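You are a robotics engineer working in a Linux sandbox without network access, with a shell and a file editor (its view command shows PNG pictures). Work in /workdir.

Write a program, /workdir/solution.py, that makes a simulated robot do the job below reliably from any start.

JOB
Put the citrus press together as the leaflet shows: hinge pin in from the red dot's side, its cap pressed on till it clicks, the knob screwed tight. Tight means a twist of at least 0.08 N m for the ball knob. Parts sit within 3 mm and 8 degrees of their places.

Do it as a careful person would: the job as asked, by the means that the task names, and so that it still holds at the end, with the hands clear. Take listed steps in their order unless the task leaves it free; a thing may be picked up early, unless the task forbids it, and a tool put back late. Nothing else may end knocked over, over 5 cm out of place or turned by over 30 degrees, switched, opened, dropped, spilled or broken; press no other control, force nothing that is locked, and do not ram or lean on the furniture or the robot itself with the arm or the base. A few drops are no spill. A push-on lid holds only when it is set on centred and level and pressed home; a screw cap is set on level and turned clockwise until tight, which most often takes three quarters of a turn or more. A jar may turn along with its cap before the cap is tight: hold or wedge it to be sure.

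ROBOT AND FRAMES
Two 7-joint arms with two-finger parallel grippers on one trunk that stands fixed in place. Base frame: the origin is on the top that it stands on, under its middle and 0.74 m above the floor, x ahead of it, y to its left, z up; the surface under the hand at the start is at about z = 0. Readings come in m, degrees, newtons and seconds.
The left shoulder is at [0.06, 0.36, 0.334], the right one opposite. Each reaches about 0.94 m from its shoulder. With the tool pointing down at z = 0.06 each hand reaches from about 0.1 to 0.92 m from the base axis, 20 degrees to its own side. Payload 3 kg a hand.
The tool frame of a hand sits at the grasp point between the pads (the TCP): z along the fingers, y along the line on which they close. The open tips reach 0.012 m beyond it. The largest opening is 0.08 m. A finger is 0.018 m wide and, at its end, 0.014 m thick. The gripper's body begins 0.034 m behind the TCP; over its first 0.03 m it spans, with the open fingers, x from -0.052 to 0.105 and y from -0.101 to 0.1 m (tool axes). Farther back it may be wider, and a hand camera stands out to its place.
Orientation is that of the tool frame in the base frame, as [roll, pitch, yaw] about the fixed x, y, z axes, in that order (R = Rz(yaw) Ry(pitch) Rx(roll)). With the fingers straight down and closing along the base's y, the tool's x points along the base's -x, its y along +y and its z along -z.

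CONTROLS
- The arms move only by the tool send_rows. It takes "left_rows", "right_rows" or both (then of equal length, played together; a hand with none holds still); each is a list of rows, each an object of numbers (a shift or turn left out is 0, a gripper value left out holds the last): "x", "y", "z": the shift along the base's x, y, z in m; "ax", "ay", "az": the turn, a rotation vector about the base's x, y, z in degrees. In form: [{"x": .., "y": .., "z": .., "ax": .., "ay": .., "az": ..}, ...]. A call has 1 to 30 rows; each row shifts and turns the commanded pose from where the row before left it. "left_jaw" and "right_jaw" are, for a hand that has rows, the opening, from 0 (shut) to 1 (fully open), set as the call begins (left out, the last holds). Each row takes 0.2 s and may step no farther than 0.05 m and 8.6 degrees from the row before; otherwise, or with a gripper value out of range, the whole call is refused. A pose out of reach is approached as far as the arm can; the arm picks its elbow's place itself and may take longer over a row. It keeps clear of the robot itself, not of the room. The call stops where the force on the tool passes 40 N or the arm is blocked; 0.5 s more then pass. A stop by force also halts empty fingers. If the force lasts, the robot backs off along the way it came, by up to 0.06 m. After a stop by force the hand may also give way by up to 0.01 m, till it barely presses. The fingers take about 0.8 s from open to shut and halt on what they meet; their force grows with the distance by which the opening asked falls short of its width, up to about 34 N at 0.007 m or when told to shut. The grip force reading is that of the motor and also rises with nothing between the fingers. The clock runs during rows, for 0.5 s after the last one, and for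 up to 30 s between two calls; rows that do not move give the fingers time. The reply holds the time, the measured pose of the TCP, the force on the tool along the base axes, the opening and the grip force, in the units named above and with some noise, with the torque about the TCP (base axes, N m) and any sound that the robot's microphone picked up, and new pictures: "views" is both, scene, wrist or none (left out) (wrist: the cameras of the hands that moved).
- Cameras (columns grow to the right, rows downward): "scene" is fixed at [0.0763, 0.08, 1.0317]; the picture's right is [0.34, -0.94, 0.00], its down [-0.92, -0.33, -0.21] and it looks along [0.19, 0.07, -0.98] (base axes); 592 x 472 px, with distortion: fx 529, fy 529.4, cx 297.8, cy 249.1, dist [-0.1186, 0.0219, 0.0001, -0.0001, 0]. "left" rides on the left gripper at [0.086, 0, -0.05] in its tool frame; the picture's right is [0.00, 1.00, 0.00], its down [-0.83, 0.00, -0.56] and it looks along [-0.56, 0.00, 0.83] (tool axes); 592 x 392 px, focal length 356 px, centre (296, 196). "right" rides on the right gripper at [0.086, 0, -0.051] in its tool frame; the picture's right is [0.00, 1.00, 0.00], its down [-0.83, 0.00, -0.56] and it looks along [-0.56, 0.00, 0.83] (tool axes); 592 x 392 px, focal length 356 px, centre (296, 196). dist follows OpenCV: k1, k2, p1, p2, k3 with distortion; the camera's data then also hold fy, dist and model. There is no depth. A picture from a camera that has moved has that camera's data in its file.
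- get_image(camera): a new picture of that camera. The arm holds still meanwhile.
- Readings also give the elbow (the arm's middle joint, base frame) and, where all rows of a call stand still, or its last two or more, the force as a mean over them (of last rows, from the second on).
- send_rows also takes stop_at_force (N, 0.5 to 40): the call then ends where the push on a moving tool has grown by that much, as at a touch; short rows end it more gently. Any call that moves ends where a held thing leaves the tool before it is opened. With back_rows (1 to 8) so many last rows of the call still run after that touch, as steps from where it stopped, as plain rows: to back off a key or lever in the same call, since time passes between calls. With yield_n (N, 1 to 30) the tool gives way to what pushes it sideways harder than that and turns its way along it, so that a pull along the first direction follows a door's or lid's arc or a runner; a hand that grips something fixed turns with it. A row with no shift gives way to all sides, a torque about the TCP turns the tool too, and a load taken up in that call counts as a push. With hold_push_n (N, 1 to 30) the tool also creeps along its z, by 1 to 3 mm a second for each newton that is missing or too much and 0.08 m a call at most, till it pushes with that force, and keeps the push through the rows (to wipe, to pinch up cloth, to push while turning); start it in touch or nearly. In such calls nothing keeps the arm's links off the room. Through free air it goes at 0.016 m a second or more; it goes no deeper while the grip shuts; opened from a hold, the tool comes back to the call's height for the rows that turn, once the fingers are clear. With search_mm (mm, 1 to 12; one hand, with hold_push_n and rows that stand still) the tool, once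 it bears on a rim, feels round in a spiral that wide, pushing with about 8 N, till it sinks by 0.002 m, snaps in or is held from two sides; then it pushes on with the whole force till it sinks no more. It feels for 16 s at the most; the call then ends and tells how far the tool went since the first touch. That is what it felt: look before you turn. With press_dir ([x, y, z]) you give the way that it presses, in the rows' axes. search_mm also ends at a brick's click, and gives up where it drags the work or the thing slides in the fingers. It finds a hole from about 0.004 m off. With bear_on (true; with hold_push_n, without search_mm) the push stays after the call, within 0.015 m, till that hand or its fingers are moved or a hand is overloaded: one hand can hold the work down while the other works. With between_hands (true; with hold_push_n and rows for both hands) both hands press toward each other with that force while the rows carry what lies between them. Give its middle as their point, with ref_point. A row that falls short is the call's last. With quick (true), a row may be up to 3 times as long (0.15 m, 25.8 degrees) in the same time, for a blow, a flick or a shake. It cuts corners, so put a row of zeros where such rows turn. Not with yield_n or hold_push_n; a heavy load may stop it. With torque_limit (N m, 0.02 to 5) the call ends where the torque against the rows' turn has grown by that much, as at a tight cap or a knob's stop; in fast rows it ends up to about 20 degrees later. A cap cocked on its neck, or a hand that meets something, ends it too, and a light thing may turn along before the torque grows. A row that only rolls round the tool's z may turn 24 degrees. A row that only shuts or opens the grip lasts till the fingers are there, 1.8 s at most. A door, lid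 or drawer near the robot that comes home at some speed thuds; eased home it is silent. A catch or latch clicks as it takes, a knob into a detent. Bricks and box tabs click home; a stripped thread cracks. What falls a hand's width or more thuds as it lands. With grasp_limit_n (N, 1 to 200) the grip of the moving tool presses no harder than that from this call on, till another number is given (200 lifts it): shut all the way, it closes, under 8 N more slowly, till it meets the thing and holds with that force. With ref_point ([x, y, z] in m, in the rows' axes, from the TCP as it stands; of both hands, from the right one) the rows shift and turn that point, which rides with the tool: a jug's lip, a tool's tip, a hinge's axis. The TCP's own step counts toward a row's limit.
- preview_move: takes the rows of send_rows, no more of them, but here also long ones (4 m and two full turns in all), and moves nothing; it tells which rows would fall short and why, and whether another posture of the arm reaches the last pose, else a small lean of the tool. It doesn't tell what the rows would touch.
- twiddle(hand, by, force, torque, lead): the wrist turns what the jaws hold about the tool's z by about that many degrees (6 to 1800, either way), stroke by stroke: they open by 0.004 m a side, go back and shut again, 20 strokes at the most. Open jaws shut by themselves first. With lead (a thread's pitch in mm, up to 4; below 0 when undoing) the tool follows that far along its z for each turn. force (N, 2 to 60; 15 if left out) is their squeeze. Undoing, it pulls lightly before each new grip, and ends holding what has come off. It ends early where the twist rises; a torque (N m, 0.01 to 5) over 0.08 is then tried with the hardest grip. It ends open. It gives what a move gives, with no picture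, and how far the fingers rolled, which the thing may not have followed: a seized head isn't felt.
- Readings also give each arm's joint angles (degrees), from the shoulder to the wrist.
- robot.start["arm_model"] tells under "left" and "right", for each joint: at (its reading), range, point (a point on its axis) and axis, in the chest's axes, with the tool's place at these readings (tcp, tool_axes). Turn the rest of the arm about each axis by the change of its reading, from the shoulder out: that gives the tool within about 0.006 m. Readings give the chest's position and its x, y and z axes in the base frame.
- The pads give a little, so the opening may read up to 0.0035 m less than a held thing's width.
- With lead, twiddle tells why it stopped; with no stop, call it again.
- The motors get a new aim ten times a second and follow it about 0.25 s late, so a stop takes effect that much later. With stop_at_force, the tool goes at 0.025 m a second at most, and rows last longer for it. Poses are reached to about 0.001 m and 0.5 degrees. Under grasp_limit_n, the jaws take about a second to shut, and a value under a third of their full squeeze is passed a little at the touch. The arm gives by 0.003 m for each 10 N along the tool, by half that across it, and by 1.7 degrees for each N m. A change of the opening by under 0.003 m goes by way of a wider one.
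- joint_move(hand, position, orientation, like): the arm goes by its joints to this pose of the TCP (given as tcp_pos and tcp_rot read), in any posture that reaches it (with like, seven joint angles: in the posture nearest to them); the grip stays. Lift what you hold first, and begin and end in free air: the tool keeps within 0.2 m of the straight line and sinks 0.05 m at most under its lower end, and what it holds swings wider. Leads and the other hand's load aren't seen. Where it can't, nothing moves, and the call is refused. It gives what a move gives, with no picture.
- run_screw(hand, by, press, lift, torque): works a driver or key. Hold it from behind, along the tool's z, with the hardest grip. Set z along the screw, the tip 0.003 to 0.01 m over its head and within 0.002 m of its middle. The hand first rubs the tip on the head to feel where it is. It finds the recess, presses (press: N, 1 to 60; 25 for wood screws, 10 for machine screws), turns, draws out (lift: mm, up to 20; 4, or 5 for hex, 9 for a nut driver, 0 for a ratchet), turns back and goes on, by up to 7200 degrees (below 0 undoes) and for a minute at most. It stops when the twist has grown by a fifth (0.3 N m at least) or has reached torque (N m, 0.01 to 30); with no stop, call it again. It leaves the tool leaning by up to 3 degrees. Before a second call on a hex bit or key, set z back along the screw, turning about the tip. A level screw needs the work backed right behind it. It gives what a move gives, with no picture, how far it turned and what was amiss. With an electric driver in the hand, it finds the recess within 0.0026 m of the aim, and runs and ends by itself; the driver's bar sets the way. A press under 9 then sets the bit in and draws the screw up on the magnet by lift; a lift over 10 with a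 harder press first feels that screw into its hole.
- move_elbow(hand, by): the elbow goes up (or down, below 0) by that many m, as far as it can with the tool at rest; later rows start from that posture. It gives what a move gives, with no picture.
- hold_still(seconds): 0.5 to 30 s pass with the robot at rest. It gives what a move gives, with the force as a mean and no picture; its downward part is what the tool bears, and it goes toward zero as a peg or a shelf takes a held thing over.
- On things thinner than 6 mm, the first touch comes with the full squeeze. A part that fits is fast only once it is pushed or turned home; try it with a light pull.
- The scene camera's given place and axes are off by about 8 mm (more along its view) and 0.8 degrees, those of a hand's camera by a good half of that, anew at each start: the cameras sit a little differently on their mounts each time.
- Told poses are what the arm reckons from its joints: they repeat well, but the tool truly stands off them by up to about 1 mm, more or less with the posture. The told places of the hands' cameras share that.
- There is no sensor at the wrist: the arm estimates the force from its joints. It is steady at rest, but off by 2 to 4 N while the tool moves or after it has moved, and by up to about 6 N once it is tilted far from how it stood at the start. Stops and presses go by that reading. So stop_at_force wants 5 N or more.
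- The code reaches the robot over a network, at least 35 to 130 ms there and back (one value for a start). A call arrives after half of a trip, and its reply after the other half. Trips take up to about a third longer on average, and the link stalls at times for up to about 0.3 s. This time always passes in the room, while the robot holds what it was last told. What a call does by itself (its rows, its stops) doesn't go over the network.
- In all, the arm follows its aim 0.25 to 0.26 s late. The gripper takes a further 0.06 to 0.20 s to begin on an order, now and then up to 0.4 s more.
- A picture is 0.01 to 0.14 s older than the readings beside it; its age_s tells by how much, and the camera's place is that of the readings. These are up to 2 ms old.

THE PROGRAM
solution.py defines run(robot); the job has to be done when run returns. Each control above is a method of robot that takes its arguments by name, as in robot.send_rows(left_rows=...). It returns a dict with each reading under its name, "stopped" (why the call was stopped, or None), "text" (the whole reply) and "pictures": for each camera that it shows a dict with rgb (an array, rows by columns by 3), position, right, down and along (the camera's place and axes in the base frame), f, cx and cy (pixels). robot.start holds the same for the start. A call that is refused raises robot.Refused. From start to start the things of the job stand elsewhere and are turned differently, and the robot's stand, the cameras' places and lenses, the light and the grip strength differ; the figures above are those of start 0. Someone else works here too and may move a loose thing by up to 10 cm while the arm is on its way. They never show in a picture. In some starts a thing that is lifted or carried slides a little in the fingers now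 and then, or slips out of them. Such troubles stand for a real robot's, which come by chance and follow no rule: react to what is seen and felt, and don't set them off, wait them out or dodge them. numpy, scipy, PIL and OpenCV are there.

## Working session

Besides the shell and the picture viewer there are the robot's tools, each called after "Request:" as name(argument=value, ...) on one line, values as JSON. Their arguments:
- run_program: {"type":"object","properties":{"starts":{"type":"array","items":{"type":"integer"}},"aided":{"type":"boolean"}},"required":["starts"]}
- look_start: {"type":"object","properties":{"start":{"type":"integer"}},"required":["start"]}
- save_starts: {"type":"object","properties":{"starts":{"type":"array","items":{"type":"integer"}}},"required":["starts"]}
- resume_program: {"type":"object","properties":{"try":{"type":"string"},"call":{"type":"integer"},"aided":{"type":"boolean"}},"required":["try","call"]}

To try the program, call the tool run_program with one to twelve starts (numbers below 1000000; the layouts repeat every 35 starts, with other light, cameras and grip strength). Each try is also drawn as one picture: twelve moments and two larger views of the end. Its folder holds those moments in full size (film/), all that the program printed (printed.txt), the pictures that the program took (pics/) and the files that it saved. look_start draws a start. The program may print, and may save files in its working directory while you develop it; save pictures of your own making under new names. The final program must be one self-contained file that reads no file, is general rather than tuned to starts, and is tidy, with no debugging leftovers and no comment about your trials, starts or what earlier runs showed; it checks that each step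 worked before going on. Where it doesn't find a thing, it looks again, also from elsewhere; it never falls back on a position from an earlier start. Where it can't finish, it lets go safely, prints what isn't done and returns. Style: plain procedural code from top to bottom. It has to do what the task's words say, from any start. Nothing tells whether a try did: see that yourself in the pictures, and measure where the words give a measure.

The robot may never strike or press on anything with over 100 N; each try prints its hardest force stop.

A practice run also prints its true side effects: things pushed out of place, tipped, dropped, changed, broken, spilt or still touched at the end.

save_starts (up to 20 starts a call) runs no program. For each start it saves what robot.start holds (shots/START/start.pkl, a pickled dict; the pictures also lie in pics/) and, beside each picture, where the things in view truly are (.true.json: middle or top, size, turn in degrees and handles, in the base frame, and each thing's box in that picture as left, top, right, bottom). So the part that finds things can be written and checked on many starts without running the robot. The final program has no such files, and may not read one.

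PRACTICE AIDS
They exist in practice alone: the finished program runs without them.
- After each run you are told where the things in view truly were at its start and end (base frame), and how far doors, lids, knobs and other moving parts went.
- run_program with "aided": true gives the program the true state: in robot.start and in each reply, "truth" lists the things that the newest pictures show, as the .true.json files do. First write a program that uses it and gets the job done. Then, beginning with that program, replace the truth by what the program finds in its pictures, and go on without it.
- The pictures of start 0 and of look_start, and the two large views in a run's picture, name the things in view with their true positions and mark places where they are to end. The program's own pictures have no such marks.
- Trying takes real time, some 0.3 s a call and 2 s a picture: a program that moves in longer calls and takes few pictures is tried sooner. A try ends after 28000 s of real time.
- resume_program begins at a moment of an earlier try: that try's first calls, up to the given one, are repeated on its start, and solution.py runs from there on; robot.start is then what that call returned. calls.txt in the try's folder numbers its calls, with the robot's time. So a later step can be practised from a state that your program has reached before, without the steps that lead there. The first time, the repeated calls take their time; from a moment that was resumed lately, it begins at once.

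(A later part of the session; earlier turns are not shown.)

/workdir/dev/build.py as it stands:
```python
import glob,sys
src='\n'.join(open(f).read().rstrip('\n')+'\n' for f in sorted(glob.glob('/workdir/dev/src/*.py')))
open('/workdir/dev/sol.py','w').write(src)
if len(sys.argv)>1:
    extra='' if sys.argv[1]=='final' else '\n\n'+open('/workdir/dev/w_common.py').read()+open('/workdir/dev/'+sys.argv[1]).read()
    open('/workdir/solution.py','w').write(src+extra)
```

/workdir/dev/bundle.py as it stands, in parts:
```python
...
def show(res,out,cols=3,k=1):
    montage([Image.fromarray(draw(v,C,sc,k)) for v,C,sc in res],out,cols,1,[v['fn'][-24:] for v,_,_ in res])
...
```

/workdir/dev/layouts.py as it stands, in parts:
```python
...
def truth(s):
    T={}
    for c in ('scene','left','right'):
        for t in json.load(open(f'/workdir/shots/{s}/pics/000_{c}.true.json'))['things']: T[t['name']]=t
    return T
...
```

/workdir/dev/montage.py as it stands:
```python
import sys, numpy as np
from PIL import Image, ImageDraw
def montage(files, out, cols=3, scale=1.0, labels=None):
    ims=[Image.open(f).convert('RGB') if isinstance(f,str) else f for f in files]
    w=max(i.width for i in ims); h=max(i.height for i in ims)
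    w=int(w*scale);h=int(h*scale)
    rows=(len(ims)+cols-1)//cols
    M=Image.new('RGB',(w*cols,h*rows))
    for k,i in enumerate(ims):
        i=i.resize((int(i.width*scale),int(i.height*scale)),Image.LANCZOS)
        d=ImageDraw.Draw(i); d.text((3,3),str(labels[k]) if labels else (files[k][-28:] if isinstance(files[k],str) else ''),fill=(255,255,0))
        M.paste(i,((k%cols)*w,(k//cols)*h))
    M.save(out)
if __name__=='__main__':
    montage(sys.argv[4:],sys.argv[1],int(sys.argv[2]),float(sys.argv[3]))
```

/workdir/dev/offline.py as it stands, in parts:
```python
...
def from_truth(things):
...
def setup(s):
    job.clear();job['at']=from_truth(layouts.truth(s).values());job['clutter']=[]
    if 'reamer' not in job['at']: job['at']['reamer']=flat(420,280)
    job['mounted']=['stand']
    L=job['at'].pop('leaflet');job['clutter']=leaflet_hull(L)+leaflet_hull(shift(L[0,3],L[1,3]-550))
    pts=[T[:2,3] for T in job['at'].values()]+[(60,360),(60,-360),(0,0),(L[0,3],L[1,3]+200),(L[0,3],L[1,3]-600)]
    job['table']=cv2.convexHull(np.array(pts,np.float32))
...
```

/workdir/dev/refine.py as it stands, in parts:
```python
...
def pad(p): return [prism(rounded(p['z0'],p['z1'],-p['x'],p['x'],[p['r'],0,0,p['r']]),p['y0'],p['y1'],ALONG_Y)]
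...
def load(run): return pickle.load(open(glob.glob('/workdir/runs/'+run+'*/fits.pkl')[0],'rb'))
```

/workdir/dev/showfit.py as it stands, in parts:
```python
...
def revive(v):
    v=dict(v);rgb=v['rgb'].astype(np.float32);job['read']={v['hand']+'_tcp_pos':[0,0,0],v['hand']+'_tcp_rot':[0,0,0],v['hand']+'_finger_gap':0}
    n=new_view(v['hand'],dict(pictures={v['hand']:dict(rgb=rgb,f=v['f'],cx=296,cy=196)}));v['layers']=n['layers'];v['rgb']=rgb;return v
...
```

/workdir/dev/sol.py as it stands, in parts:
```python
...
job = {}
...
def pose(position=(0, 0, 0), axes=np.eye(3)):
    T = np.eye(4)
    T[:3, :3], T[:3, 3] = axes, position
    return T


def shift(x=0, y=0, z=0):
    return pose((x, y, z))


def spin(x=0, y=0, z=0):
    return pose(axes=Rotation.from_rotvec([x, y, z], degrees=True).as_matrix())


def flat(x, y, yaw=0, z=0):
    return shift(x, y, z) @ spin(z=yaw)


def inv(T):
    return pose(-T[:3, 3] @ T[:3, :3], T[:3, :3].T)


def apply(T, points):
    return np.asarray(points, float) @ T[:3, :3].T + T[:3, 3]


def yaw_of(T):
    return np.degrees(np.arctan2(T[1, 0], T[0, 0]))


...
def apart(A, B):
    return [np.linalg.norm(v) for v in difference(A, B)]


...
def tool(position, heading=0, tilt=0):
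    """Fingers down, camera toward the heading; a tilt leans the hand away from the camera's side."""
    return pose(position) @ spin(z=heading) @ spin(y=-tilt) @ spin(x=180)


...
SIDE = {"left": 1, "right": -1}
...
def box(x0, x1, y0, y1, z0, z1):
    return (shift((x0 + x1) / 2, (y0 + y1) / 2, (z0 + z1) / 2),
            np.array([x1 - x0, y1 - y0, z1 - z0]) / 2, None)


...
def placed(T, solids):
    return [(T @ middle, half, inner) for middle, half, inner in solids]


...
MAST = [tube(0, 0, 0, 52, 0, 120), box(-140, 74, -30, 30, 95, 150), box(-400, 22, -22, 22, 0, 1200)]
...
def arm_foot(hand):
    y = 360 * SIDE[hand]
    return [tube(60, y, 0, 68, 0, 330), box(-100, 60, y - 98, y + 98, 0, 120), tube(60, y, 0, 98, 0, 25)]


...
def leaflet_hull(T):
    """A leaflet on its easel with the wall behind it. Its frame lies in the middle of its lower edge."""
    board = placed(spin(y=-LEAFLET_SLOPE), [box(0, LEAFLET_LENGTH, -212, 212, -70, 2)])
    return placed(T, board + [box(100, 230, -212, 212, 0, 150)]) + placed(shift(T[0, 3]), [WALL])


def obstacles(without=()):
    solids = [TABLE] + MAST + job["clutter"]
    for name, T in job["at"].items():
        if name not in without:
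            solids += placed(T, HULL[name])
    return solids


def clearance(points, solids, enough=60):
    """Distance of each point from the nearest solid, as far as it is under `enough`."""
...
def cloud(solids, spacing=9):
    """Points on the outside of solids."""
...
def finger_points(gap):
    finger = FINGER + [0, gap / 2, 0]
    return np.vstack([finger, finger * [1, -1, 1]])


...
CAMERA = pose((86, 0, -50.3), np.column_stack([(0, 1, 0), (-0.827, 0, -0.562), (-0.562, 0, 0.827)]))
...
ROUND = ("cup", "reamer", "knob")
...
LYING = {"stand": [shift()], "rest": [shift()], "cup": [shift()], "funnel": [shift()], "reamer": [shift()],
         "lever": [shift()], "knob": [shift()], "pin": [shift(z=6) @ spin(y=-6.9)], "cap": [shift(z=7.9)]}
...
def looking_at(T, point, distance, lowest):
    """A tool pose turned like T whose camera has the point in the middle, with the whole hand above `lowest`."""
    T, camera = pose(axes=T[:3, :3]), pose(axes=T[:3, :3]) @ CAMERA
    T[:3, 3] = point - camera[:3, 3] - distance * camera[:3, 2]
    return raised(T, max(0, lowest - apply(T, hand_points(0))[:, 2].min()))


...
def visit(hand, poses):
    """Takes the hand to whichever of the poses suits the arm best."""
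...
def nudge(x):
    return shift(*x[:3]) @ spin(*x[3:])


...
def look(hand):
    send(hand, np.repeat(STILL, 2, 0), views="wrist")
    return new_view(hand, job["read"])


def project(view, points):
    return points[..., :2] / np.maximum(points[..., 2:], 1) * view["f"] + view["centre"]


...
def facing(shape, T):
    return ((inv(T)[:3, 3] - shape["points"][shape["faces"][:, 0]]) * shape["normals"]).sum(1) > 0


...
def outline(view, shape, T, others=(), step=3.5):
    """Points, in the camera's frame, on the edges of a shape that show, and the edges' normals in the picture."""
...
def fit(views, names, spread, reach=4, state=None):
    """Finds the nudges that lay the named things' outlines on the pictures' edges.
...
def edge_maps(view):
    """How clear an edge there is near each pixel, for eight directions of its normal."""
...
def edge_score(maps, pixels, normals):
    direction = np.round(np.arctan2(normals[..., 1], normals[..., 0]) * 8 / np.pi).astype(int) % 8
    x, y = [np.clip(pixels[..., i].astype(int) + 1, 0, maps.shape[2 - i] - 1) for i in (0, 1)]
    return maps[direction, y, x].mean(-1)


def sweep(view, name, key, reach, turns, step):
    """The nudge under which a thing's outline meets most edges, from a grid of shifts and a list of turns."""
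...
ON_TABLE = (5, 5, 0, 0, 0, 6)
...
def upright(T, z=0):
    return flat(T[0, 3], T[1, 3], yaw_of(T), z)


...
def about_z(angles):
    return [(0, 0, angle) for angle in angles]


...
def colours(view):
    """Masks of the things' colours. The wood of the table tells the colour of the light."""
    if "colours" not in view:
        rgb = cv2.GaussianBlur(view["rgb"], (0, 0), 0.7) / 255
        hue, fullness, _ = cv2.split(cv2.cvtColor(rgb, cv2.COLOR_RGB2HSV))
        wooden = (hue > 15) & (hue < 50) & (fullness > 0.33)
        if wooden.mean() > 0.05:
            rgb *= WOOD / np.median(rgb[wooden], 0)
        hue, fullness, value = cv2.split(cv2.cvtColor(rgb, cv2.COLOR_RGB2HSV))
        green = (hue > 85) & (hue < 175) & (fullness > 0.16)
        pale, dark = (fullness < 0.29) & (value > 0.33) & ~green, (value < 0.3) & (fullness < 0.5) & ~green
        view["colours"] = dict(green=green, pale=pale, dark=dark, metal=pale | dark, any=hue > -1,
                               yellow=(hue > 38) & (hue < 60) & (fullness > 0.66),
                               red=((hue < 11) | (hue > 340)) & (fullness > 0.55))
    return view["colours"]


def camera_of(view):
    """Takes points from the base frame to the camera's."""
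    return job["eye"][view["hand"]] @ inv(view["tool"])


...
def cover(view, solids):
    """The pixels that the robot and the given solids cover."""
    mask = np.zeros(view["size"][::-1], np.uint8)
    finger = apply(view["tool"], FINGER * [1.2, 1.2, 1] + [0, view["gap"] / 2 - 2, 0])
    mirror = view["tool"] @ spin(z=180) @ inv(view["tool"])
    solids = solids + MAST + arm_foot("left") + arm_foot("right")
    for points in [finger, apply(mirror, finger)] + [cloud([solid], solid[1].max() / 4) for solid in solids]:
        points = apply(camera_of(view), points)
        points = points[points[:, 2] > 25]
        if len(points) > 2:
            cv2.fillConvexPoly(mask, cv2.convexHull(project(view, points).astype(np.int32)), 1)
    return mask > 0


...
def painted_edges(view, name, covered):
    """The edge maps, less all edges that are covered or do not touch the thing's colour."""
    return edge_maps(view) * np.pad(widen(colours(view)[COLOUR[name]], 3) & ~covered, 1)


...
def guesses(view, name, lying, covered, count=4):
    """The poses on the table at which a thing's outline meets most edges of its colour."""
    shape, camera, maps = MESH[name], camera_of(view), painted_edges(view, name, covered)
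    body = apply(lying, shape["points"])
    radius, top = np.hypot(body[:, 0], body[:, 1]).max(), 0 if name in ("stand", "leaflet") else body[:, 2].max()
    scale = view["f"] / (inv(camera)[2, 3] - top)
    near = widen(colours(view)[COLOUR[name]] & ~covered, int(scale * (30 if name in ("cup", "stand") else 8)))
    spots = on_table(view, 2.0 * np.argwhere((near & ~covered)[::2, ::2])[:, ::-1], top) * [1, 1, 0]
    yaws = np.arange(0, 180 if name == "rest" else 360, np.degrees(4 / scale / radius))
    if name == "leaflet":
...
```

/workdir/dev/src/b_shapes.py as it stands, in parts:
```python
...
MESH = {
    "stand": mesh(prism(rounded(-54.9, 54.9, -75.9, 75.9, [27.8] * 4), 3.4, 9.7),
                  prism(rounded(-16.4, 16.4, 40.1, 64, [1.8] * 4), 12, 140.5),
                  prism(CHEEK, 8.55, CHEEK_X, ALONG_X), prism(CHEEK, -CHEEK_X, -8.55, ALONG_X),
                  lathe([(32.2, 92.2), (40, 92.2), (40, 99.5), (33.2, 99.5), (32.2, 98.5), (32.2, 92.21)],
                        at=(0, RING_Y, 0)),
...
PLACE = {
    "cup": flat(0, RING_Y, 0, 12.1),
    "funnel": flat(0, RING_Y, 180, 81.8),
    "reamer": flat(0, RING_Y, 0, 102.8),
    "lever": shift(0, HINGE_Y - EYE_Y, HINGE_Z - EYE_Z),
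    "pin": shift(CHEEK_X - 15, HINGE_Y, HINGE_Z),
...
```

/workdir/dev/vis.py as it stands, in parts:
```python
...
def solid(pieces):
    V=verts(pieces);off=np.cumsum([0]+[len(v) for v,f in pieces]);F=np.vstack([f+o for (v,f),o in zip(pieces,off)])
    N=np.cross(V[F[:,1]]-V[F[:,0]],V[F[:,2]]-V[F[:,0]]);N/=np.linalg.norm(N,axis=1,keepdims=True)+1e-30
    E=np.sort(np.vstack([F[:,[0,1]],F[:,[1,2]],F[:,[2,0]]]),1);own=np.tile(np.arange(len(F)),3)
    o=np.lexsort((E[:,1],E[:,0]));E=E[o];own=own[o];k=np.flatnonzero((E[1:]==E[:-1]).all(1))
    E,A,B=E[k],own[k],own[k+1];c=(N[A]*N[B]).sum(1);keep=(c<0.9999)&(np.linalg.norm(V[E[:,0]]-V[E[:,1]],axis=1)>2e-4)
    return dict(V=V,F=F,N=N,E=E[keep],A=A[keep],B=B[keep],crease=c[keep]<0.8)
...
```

View /workdir/dev/m1.png

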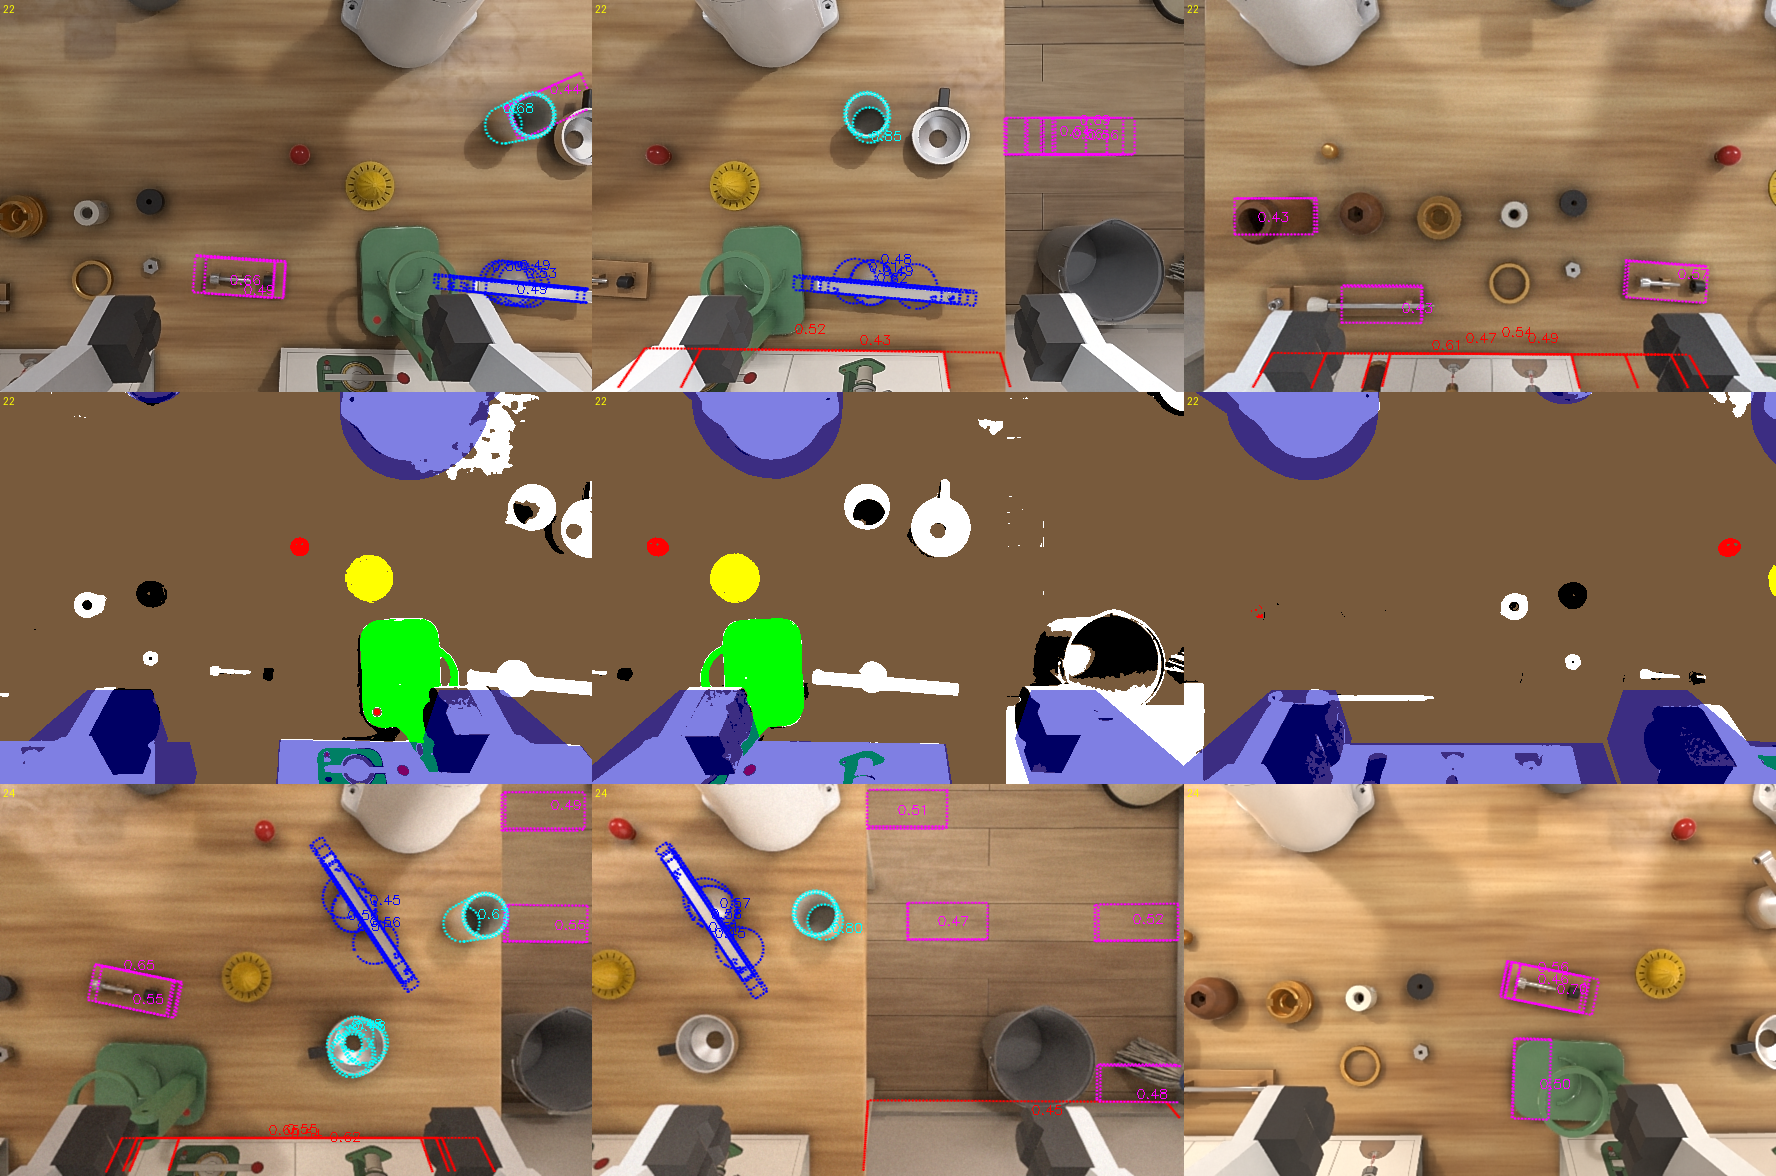

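```bash
cd /workdir/dev; python3 - <<'E'
p='src/b_shapes.py';s=open(p).read()
s=''.join(l for l in s.splitlines(True) if not l.startswith('    "leaflet"'))
open(p,'w').write(s)
E
cat > src/i_find.py <<'E'

# ---------------------------------------------------------------- finding things on the table

WOOD = np.array([0.62, 0.49, 0.34], np.float32)
COLOUR = {"stand": "green", "funnel": "plain", "lever": "pale", "cup": "plain", "reamer": "yellow", "knob": "red",
          "pin": "pale", "cap": "dark"}
ON_REST = {"pin": shift(17.6, 0, 19.8), "cap": shift(-34, 0, 19.8)}


def colours(view):
    """Masks of the things' colours. The wood of the table tells the colour of the light."""
    if "colours" not in view:
        rgb = cv2.GaussianBlur(view["rgb"], (0, 0), 0.7) / 255
        hue, fullness, _ = cv2.split(cv2.cvtColor(rgb, cv2.COLOR_RGB2HSV))
        wooden = (hue > 15) & (hue < 50) & (fullness > 0.33)
        if wooden.mean() > 0.05:
            rgb *= WOOD / np.median(rgb[wooden], 0)
        hue, fullness, value = cv2.split(cv2.cvtColor(rgb, cv2.COLOR_RGB2HSV))
        green = (hue > 85) & (hue < 175) & (fullness > 0.16)
        plain = (fullness < np.where(value < 0.3, 0.45, 0.29)) & ~green
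        view["colours"] = dict(green=green, plain=plain, pale=plain & (value > 0.3), dark=plain & (value < 0.36),
                               yellow=(hue > 38) & (hue < 60) & (fullness > 0.66),
                               red=((hue < 11) | (hue > 340)) & (fullness > 0.55))
    return view["colours"]


def camera_of(view):
    """Takes points from the base frame to the camera's."""
    return job["eye"][view["hand"]] @ inv(view["tool"])


def pixels_of(view, points):
    return project(view, apply(camera_of(view), points))


def on_table(view, pixels, height=0):
    eye, pixels = inv(camera_of(view)), np.reshape(pixels, (-1, 2))
    rays = np.column_stack([(pixels - view["centre"]) / view["f"], np.ones(len(pixels))]) @ eye[:3, :3].T
    return eye[:3, 3] + rays * (height - eye[2, 3]) / np.minimum(rays[:, 2:], -0.05)


def widen(mask, by):
    return cv2.dilate(mask.astype(np.uint8), cv2.getStructuringElement(cv2.MORPH_ELLIPSE, (2 * by + 1,) * 2)) > 0


def cover(view, solids):
    """The pixels that the robot and the given solids cover."""
    mask = np.zeros(view["size"][::-1], np.uint8)
    fingers = np.split(apply(view["tool"], finger_points(view["gap"] - 4) * [1.3, 1.03, 1.05]), 2)
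    solids = solids + MAST + arm_foot("left") + arm_foot("right")
    for points in fingers + [cloud([solid], solid[1].max() / 4) for solid in solids]:
        points = apply(camera_of(view), points)
        points = points[points[:, 2] > 25]
        if len(points) > 2:
            cv2.fillConvexPoly(mask, cv2.convexHull(project(view, points).astype(np.int32)), 1)
    return mask > 0


def painted_edges(view, name, covered):
    """The edge maps, less all edges that are covered or do not touch the thing's colour."""
    coloured = widen(colours(view)[COLOUR[name]], 3) if name in COLOUR else True
    return edge_maps(view) * np.pad(coloured & ~covered, 1)


def silhouette(view, shapes):
    mask = np.zeros(view["size"][::-1], np.uint8)
    for shape, T in shapes:
        corners = np.round(16 * project(view, apply(T, shape["points"]))).astype(np.int32)
        for face in corners[shape["faces"][facing(shape, T)]]:
            cv2.fillConvexPoly(mask, face, 1, shift=4)
    return mask > 0


def likeness(view, name, T, covered):
    """How well a thing at a pose agrees with the picture's edges and colours. What is out of sight counts against it."""
    shape = (MESH[name], camera_of(view) @ T)
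    others = [(MESH[part], shape[1] @ PLACE[part]) for part in job["mounted"][1:] if name == "stand"]
    points, normals = outline(dict(view, centre=view["centre"] + 300, size=view["size"] + 600), *shape, others, 2)
    if len(points) < 8:
        return 0
    score = edge_score(painted_edges(view, name, covered), project(view, points), normals)
    if name in COLOUR:
        body, known = silhouette(view, [shape]), ~covered & ~silhouette(view, others)
        coloured = colours(view)[COLOUR[name]] & known
        stray = colours(view)["plain"] & known | coloured
        overlap = (body & coloured).sum() / max((body & known | widen(body, 8) & stray).sum(), 1)
        score = np.sqrt(score * overlap)
    return score


def guesses(view, name, lying, covered):
    """The poses on the table at which a thing's outline meets most edges of its colour."""
    camera, maps = camera_of(view), painted_edges(view, name, covered)
    body = apply(lying, MESH[name]["points"])
    radius, top = np.hypot(body[:, 0], body[:, 1]).max(), 0 if name == "stand" else body[:, 2].max()
    scale = view["f"] / (inv(camera)[2, 3] - top)
    near = widen(colours(view)[COLOUR[name]] & ~covered, int(scale * (25 if name in ("cup", "stand") else 8)))
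    spots = on_table(view, 2 * np.argwhere((near & ~covered)[::2, ::2])[:, ::-1], top) * [1, 1, 0]
    spots = spots[(spots[:, 1] > job["table"][0]) & (spots[:, 1] < job["table"][1])]
    if not len(spots):
        return []
    middle = on_table(view, view["centre"])[0]
    steps = ((spots - middle) @ camera[:3, :3].T).astype(np.float32)[:, None]
    best, best_yaw = np.zeros(len(spots)), np.zeros(len(spots))
    same_all_round = name in ROUND and abs(lying[2, 2]) > 0.99
    for yaw in [0] if same_all_round else np.arange(0, 360, np.degrees(4 / scale / radius)):
        points, normals = outline(view, MESH[name], camera @ flat(*middle[:2], yaw) @ lying, step=2)
        chosen = np.arange(len(spots))
        for many in (16, 150):
            some = np.linspace(0, len(points) - 1, many).astype(int)
            score = edge_score(maps, project(view, points[some] + steps[chosen]), normals[some])
            chosen, score = chosen[np.argsort(-score)[:400]], -np.sort(-score)[:400]
        better = score > best[chosen]
        best[chosen[better]], best_yaw[chosen[better]] = score[better], yaw
    found, least = [], max(0.15, 0.6 * best.max())
    while len(found) < 6 and best.max() > least:
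        i = best.argmax()
        found.append(flat(*spots[i, :2], best_yaw[i]) @ lying)
        best[np.linalg.norm(spots - spots[i], axis=1) < 14] = 0
    return found


def polish(view, name, T, covered):
    """Fits a thing from a guess, and gives its likeness and its pose."""
    base, lying = upright(T), inv(upright(T)) @ T
    things = [(name, [camera_of(view) @ base, name, lying])]
    things += [(part, [camera_of(view) @ base, name, PLACE[part]]) for part in job["mounted"][1:] if name == "stand"]
    bare = dict(view, things=things)
    state = sweep(bare, name, name, (9, 9, 0), about_z([0]), 1.5)
    state, _ = fit([bare], [name], {name: np.array(ON_TABLE) * 2}, 3, state)
    T = base @ nudge(state[name]) @ lying
    return likeness(view, name, T, covered), T


def search(view, name, covered):
    poses = [T for lying in LYING[name] for T in guesses(view, name, lying, covered)]
    if name in ("lever", "pin"):
        poses += [upright(T) @ spin(z=180) @ inv(upright(T)) @ T for T in poses]
    return max([(0, None)] + [polish(view, name, T, covered) for T in poses], key=lambda found: found[0])


def rest_under(view, name, T, covered):
    """The pose of the rest, if the pin or cap that was found lies on it."""
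    x, y, _ = on_table(view, pixels_of(view, T[:3, 3]), ON_REST[name][2, 3])[0]
    yaws = np.arange(0, 360, 4) if name == "cap" else yaw_of(T) + np.arange(-12, 13, 4)
    rests = [flat(x, y, yaw) @ shift(-ON_REST[name][0, 3]) for yaw in yaws]
    score, rest = polish(view, "rest", max(rests, key=lambda R: likeness(view, "rest", R, covered)), covered)
    return rest if score > 0.45 and np.hypot(*(rest @ ON_REST[name])[:2, 3] - (x, y)) < 7 else None


def find_table(views):
    """The y of the table's right and left edges, or of the farthest that the views show."""
    limits = []
    for side in (-1, 1):
        view = max(views, key=lambda view: side * view["tool"][1, 3])
        ys = np.arange(380, (side * on_table(view, [(8, 196), (584, 196)])[:, 1]).max(), 1.5) * side
        xs, score = np.arange(150, 440, 5), []
        for slope in np.radians(np.arange(-3, 3.1, 0.5)):
            lines = pixels_of(view, np.stack(np.broadcast_arrays(xs, ys[:, None] + slope * (xs - 300), 0), -1))
            across = np.tile((lines[0, -1] - lines[0, 0])[::-1] * [1, -1], (len(xs), 1))
            score.append(edge_score(edge_maps(view), lines, across))
        score = np.max(score, 0)
        limits.append(ys[np.argmax(score > 0.8 * score.max())] if score.max() > 0.42 else ys[-1])
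    return limits


def find_leaflets(views):
    """Frames of the boards on the far side of the table: pale within their lower edge, wood before and beside it."""
    along = np.linspace(-202, 202, 21)
    inside = [(x, y, 1.73 * x) for x in (3, 10) for y in along]
    outside = [(x, y, 0) for x in (-4, -10) for y in along]
    outside += [(x, side * y, 0) for x in (4, 12) for y in (218, 228, 240, 255) for side in (1, -1)]
    signs = np.array([1] * len(inside) + [-1] * len(outside))
    ys = np.arange(job["table"][0] + 100, job["table"][1] - 190, 6)
    spots = np.stack(np.meshgrid(np.arange(400, 600, 3), ys, [0]), -1).reshape(-1, 1, 3)
    yaws = np.arange(-12, 12.1, 1)
    score = np.zeros((len(yaws), len(spots)))
    for view in views:
        paper = np.pad(np.where(colours(view)["plain"] | colours(view)["green"], 1, -1) * ~cover(view, []), 1)
        for i, yaw in enumerate(yaws):
            pixels = pixels_of(view, spots + apply(spin(z=yaw), inside + outside))
            x, y = np.moveaxis(np.clip(pixels + 1.5, 0, view["size"] + 1).astype(int), -1, 0)
            score[i] += paper[y, x] @ signs
    found = []
    while score.max() > 45:
        i, j = np.unravel_index(score.argmax(), score.shape)
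        found.append(flat(*spots[j, 0, :2], yaws[i]))
        score[:, abs(spots[:, 0, 1] - spots[j, 0, 1]) < 420] = 0
    return found


def find_clutter(views):
    """Solids for all else that stands on the table: closed patches of edges that are no known thing."""
    found = []
    for view in views:
        edges = (edge_maps(view).max(0)[1:-1, 1:-1] > 0.45).astype(np.uint8)
        y = on_table(view, np.argwhere(edges >= 0)[:, ::-1])[:, 1].reshape(edges.shape)
        bare = ~widen(cover(view, obstacles()[1:]), 6) & (y > job["table"][0] + 6) & (y < job["table"][1] - 6)
        edges = cv2.morphologyEx(edges * bare, cv2.MORPH_CLOSE, np.ones((7, 7), np.uint8))
        cv2.drawContours(edges, cv2.findContours(edges, cv2.RETR_EXTERNAL, cv2.CHAIN_APPROX_NONE)[0], -1, 1, -1)
        patches = ~widen(~widen(edges == 0, 5), 0)
        patches = widen(~patches, 5).astype(np.uint8)
        for patch in cv2.findContours(patches, cv2.RETR_EXTERNAL, cv2.CHAIN_APPROX_NONE)[0]:
            (x, y), (a, b), yaw = cv2.minAreaRect(on_table(view, patch[:, 0])[:, :2].astype(np.float32))
            height = min(a, b) if min(a, b) < 50 else min(1.7 * max(a, b), 150) if max(a, b) > 80 else 50
            found.append((np.hypot(*(x, y) - on_table(view, view["centre"])[0, :2]), flat(x, y, yaw), a / 2, b / 2, height))
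    solids = []
    for _, T, a, b, height in sorted(found, key=lambda each: each[0]):
        if not solids or clearance(apply(T, [(0, 0, 5)]), solids)[0] > 12:
            solids += placed(T, [box(-a, a, -b, b, 0, height)])
    return solids


def look_down(hand, x, y, height):
    poses = [(looking_at(tool((0, 0, 0), heading, 34), (x, y, 0), height, 0), abs(heading - 180) / 20)
             for heading in range(90, 271, 15)]
    return [look(hand)] if visit(hand, poses) else []
E
cat > t_det.py <<'E'
import pickle,glob,time,sys
from offline import *
from showfit import revive
from montage import montage
from PIL import Image
def views_of(f):
    d=pickle.load(open(f,'rb'));return d['layout'],[revive(v) for v in d['views']]
if __name__=='__main__':
  for f in sorted(glob.glob('/workdir/runs/012*/survey.pkl')+glob.glob('/workdir/runs/008_start0/survey.pkl'))[int(sys.argv[1]):int(sys.argv[2])]:
    s,views=views_of(f);setup(s);true=dict(job['at']);L=from_truth(layouts.truth(s).values())['leaflet'];job['eye']={h:inv(CAMERA) for h in SIDE};out=[]
    t0=time.time();job['table']=find_table(views);Ls=find_leaflets(views);job['clutter']=sum([leaflet_hull(T) for T in Ls],[])
    f3=lambda T:'%d,%d,%.0f'%(*T[:2,3],yaw_of(T));print(s,'table',np.round(job['table']),'leaflet',f3(L),'found',*map(f3,Ls),'%.0fs'%(time.time()-t0))
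    for n in COLOUR:
        t0=time.time();good=[];bad=[0];rests=''
        for v in views:
            cov=cover(v,job['clutter']);g=0
            for T in guesses(v,n,LYING[n][0],cov):
              for T in [T]+([upright(T)@spin(z=180)@inv(upright(T))@T] if n in('lever','pin') else []):
                l,T=polish(v,n,T,cov);d=np.hypot(*(T-true[n])[:2,3]);a=0 if n in ROUND+('cap',) else abs((yaw_of(T)-yaw_of(true[n])+180)%360-180)
                if d<24 and a<12: 
                    if l>g: g=l;G=T
                else: bad.append(l)
            if g: 
                good.append(g)
                if n in ON_REST: R=rest_under(v,n,G,cov);rests+='-' if R is None else '+' if apart(R,true['rest'])[1]<6 else '!'
        out.append('%s %s/%d%s %.0fs'%(n[:3],','.join('%d'%(100*g) for g in good),100*max(bad),rests,time.time()-t0))
    print('   ',' | '.join(out),flush=True)
E
python3 build.py; export OMP_NUM_THREADS=1; (python3 t_det.py 0 7 > o1.txt 2>&1 &) ; python3 t_det.py 7 13; sleep 30; cat o1.txt
```

```text
28 table [-521.  494.] leaflet 509,123,-7 found 514,131,-7 427,-289,12 7s
    sta 77,62,69/46 5s | fun 76/40 3s | lev 71,61/63 5s | cup 80,77/52 0s | rea 84,84/0 0s | kno 80,81/0 0s | pin 71,73/50++ 2s | cap 85,78/47++ 1s
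33 table [-510.  690.] leaflet 531,340,-2 found 535,339,-2 529,-206,-1 8s
    sta 67,68/49 3s | fun 80/42 3s | lev 55,76/63 4s | cup 75/54 0s | rea 50,83/0 0s | kno 87,64/0 0s | pin 79,75,65/56+++ 1s | cap 73,83,72/51+++ 1s
4 table [-406.  791.] leaflet 502,469,0 found 508,468,-1 526,-107,0 6s
    sta 74,71/49 2s | fun 82/45 3s | lev 66/59 4s | cup 73/57 0s | rea 63,84/0 0s | kno 83,84,67/0 0s | pin 73,69,52/61+++ 1s | cap 84,79,72/51+++ 1s
5 table [-522.  440.] leaflet 462,200,1 found 463,189,2 478,-392,0 5s
    sta 61,39,70/52 4s | fun 77,73/56 3s | lev 72,72/61 5s | cup /55 0s | rea 79,84/0 0s | kno 60,86/0 0s | pin 76,76/53++ 1s | cap 78,74/51++ 1s
6 table [-522.  444.] leaflet 495,85,1 found 493,75,3 6s
    sta 68,73/43 4s | fun 77,76/42 2s | lev 74,58,19/63 3s | cup 76,73/60 0s | rea 80,81/0 0s | kno 82,67,75/0 0s | pin 71,80/55++ 1s | cap 76,81/50++ 1s
9 table [-524.  488.] leaflet 527,190,0 found 526,194,1 5s
    sta 66,58/44 3s | fun 79,78/42 2s | lev 75,54/62 3s | cup 70,72/57 0s | rea 87,78/0 0s | kno 82,83/0 0s | pin 76/53+ 1s | cap 84,79/45++ 0s
0 table [-524.  444.] leaflet 526,82,1 found 526,80,0 6s
    sta 75,69/49 4s | fun 81,78/40 3s | lev 69,69/62 5s | cup 73,77/59 0s | rea 78,85/0 0s | kno 83,86/3 0s | pin 71,76/50++ 2s | cap 78,76/52++ 1s
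1 table [-522.  536.] leaflet 525,243,0 found 523,237,1 520,-272,-4 7s
    sta 75,61,62/43 5s | fun 81,74/9 3s | lev 72,75/62 5s | cup 62,63/60 0s | rea 76,55/0 0s | kno 87,80,77/0 0s | pin 79,76/62++ 1s | cap 76,81/49++ 1s
12 table [-521.  492.] leaflet 520,186,-2 found 523,179,-3 523,-313,-3 4s
    sta 74,78/48 3s | fun 72,79/43 2s | lev 72,60,20/65 4s | cup 75,83/50 0s | rea 86,83/0 0s | kno 88,87/0 0s | pin 73,64/55++ 1s | cap 76,81/53++ 1s
15 table [-524.  444.] leaflet 521,109,-3 found 520,110,-3 6s
    sta 77,71/47 4s | fun 80,77/42 2s | lev 77,59,55/64 4s | cup 81,73,72/55 0s | rea 86,87/0 0s | kno 86,78/0 0s | pin 69,72/53++ 1s | cap 84,83/52++ 1s
2 table [-449.  738.] leaflet 475,436,1 found 472,437,1 481,-109,-2 6s
    sta 72,73/47 2s | fun 83/42 2s | lev 56/51 3s | cup 74,83/59 0s | rea /81 0s | kno 70,85/0 0s | pin 76,70,64/60+++ 1s | cap 82,83,63/45+++ 1s
22 table [-506.  684.] leaflet 529,390,-1 found 523,392,-1 529,-202,0 5s
    sta 63,62/45 2s | fun 53,85/44 2s | lev 61,65/58 3s | cup 67,86/25 0s | rea 82,85/0 0s | kno 88,81,74/0 0s | pin 72,68/56++ 1s | cap 80,82,71/38+++ 1s
24 table [-522.  488.] leaflet 526,203,0 found 529,201,-1 5s
    sta 54,64/44 2s | fun 80,75,40/43 2s | lev 62,63/57 3s | cup 71,83/56 0s | rea 87,75,84/0 0s | kno 84,78,75/0 0s | pin 74,75/54++ 1s | cap 81,78/53++ 0s
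```

```bash
cd /workdir/dev; cat > t_det2.py <<'E'
from t_det import *
ims=[];lab=[]
for s in sys.argv[1:]:
    s,views=views_of(glob.glob('/workdir/runs/*_start%s/survey.pkl'%s)[-1]);setup(s);job['eye']={h:inv(CAMERA) for h in SIDE}
    job['table']=find_table(views);Ls=find_leaflets(views);job['clutter']=sum([leaflet_hull(T) for T in Ls],[])
    C=find_clutter(views);print(s,[(round(T[0,3]),round(T[1,3]),*(2*h).round().astype(int).tolist()) for T,h,_ in C])
    for v in (views[0],views[-1]):
        im=v['rgb'].astype(np.uint8);cov=cover(v,obstacles()[1:]);im[cov]=im[cov]//2+np.uint8([0,0,100])
        for T,h,_ in C:
            for z in(-1,1): cv2.polylines(im,[pixels_of(v,apply(T,h*np.array([(1,1,z),(1,-1,z),(-1,-1,z),(-1,1,z)]))).astype(np.int32)],True,(0,255,255) if z<0 else (255,0,255))
        ims.append(Image.fromarray(im));lab.append(s)
montage(ims,'m1.png',3,1,lab)
E
python3 t_det2.py 22 24 4 33 1 2 2>&1 | tail -20
```

```text
22 [(335, -73, 44, 42, 42), (340, -178, 67, 72, 50), (322, 9, 49, 48, 48), (432, -78, 68, 65, 50), (445, 275, 17, 14, 14), (412, 9, 30, 27, 27), (333, -288, 67, 65, 50), (470, -251, 36, 120, 36), (248, -328, 31, 31, 31), (343, -408, 122, 72, 150)]
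24 [(324, -205, 53, 45, 45), (411, -202, 26, 29, 26), (336, -288, 48, 44, 44), (433, -285, 69, 63, 50), (343, -382, 77, 69, 50), (562, -199, 35, 61, 35), (554, -265, 63, 59, 50), (345, -480, 71, 80, 50), (471, -472, 29, 72, 29)]
4 [(344, -80, 74, 67, 50), (340, -187, 72, 62, 50), (326, 102, 53, 51, 50), (250, -232, 27, 25, 25), (324, -256, 14, 17, 14), (414, 99, 27, 28, 27), (337, 23, 41, 44, 41), (455, -208, 63, 213, 150), (431, 12, 64, 68, 50), (344, -306, 71, 83, 142)]
33 [(337, -85, 42, 42, 42), (343, -188, 65, 69, 50), (321, -4, 44, 44, 44), (429, -92, 60, 66, 50), (413, -5, 28, 27, 27), (340, -294, 72, 65, 50), (470, -255, 40, 111, 40), (251, -338, 28, 27, 27), (477, 58, 14, 14, 14), (346, -414, 71, 122, 150)]
1 [(321, -151, 43, 55, 43), (410, -149, 25, 27, 25), (335, -232, 45, 42, 42), (432, -234, 67, 62, 50), (340, -327, 67, 69, 50), (336, -436, 78, 73, 50), (250, -476, 43, 28, 28), (462, -479, 33, 77, 33)]
2 [(297, -126, 69, 69, 50), (290, -24, 42, 42, 42), (387, -33, 64, 67, 50), (287, -239, 25, 27, 25), (270, 50, 48, 51, 48), (360, 48, 25, 27, 25), (155, 165, 76, 74, 50), (409, -257, 60, 215, 150), (205, -275, 33, 29, 29), (289, -365, 70, 70, 50), (67, 3, 15, 14, 14)]
```

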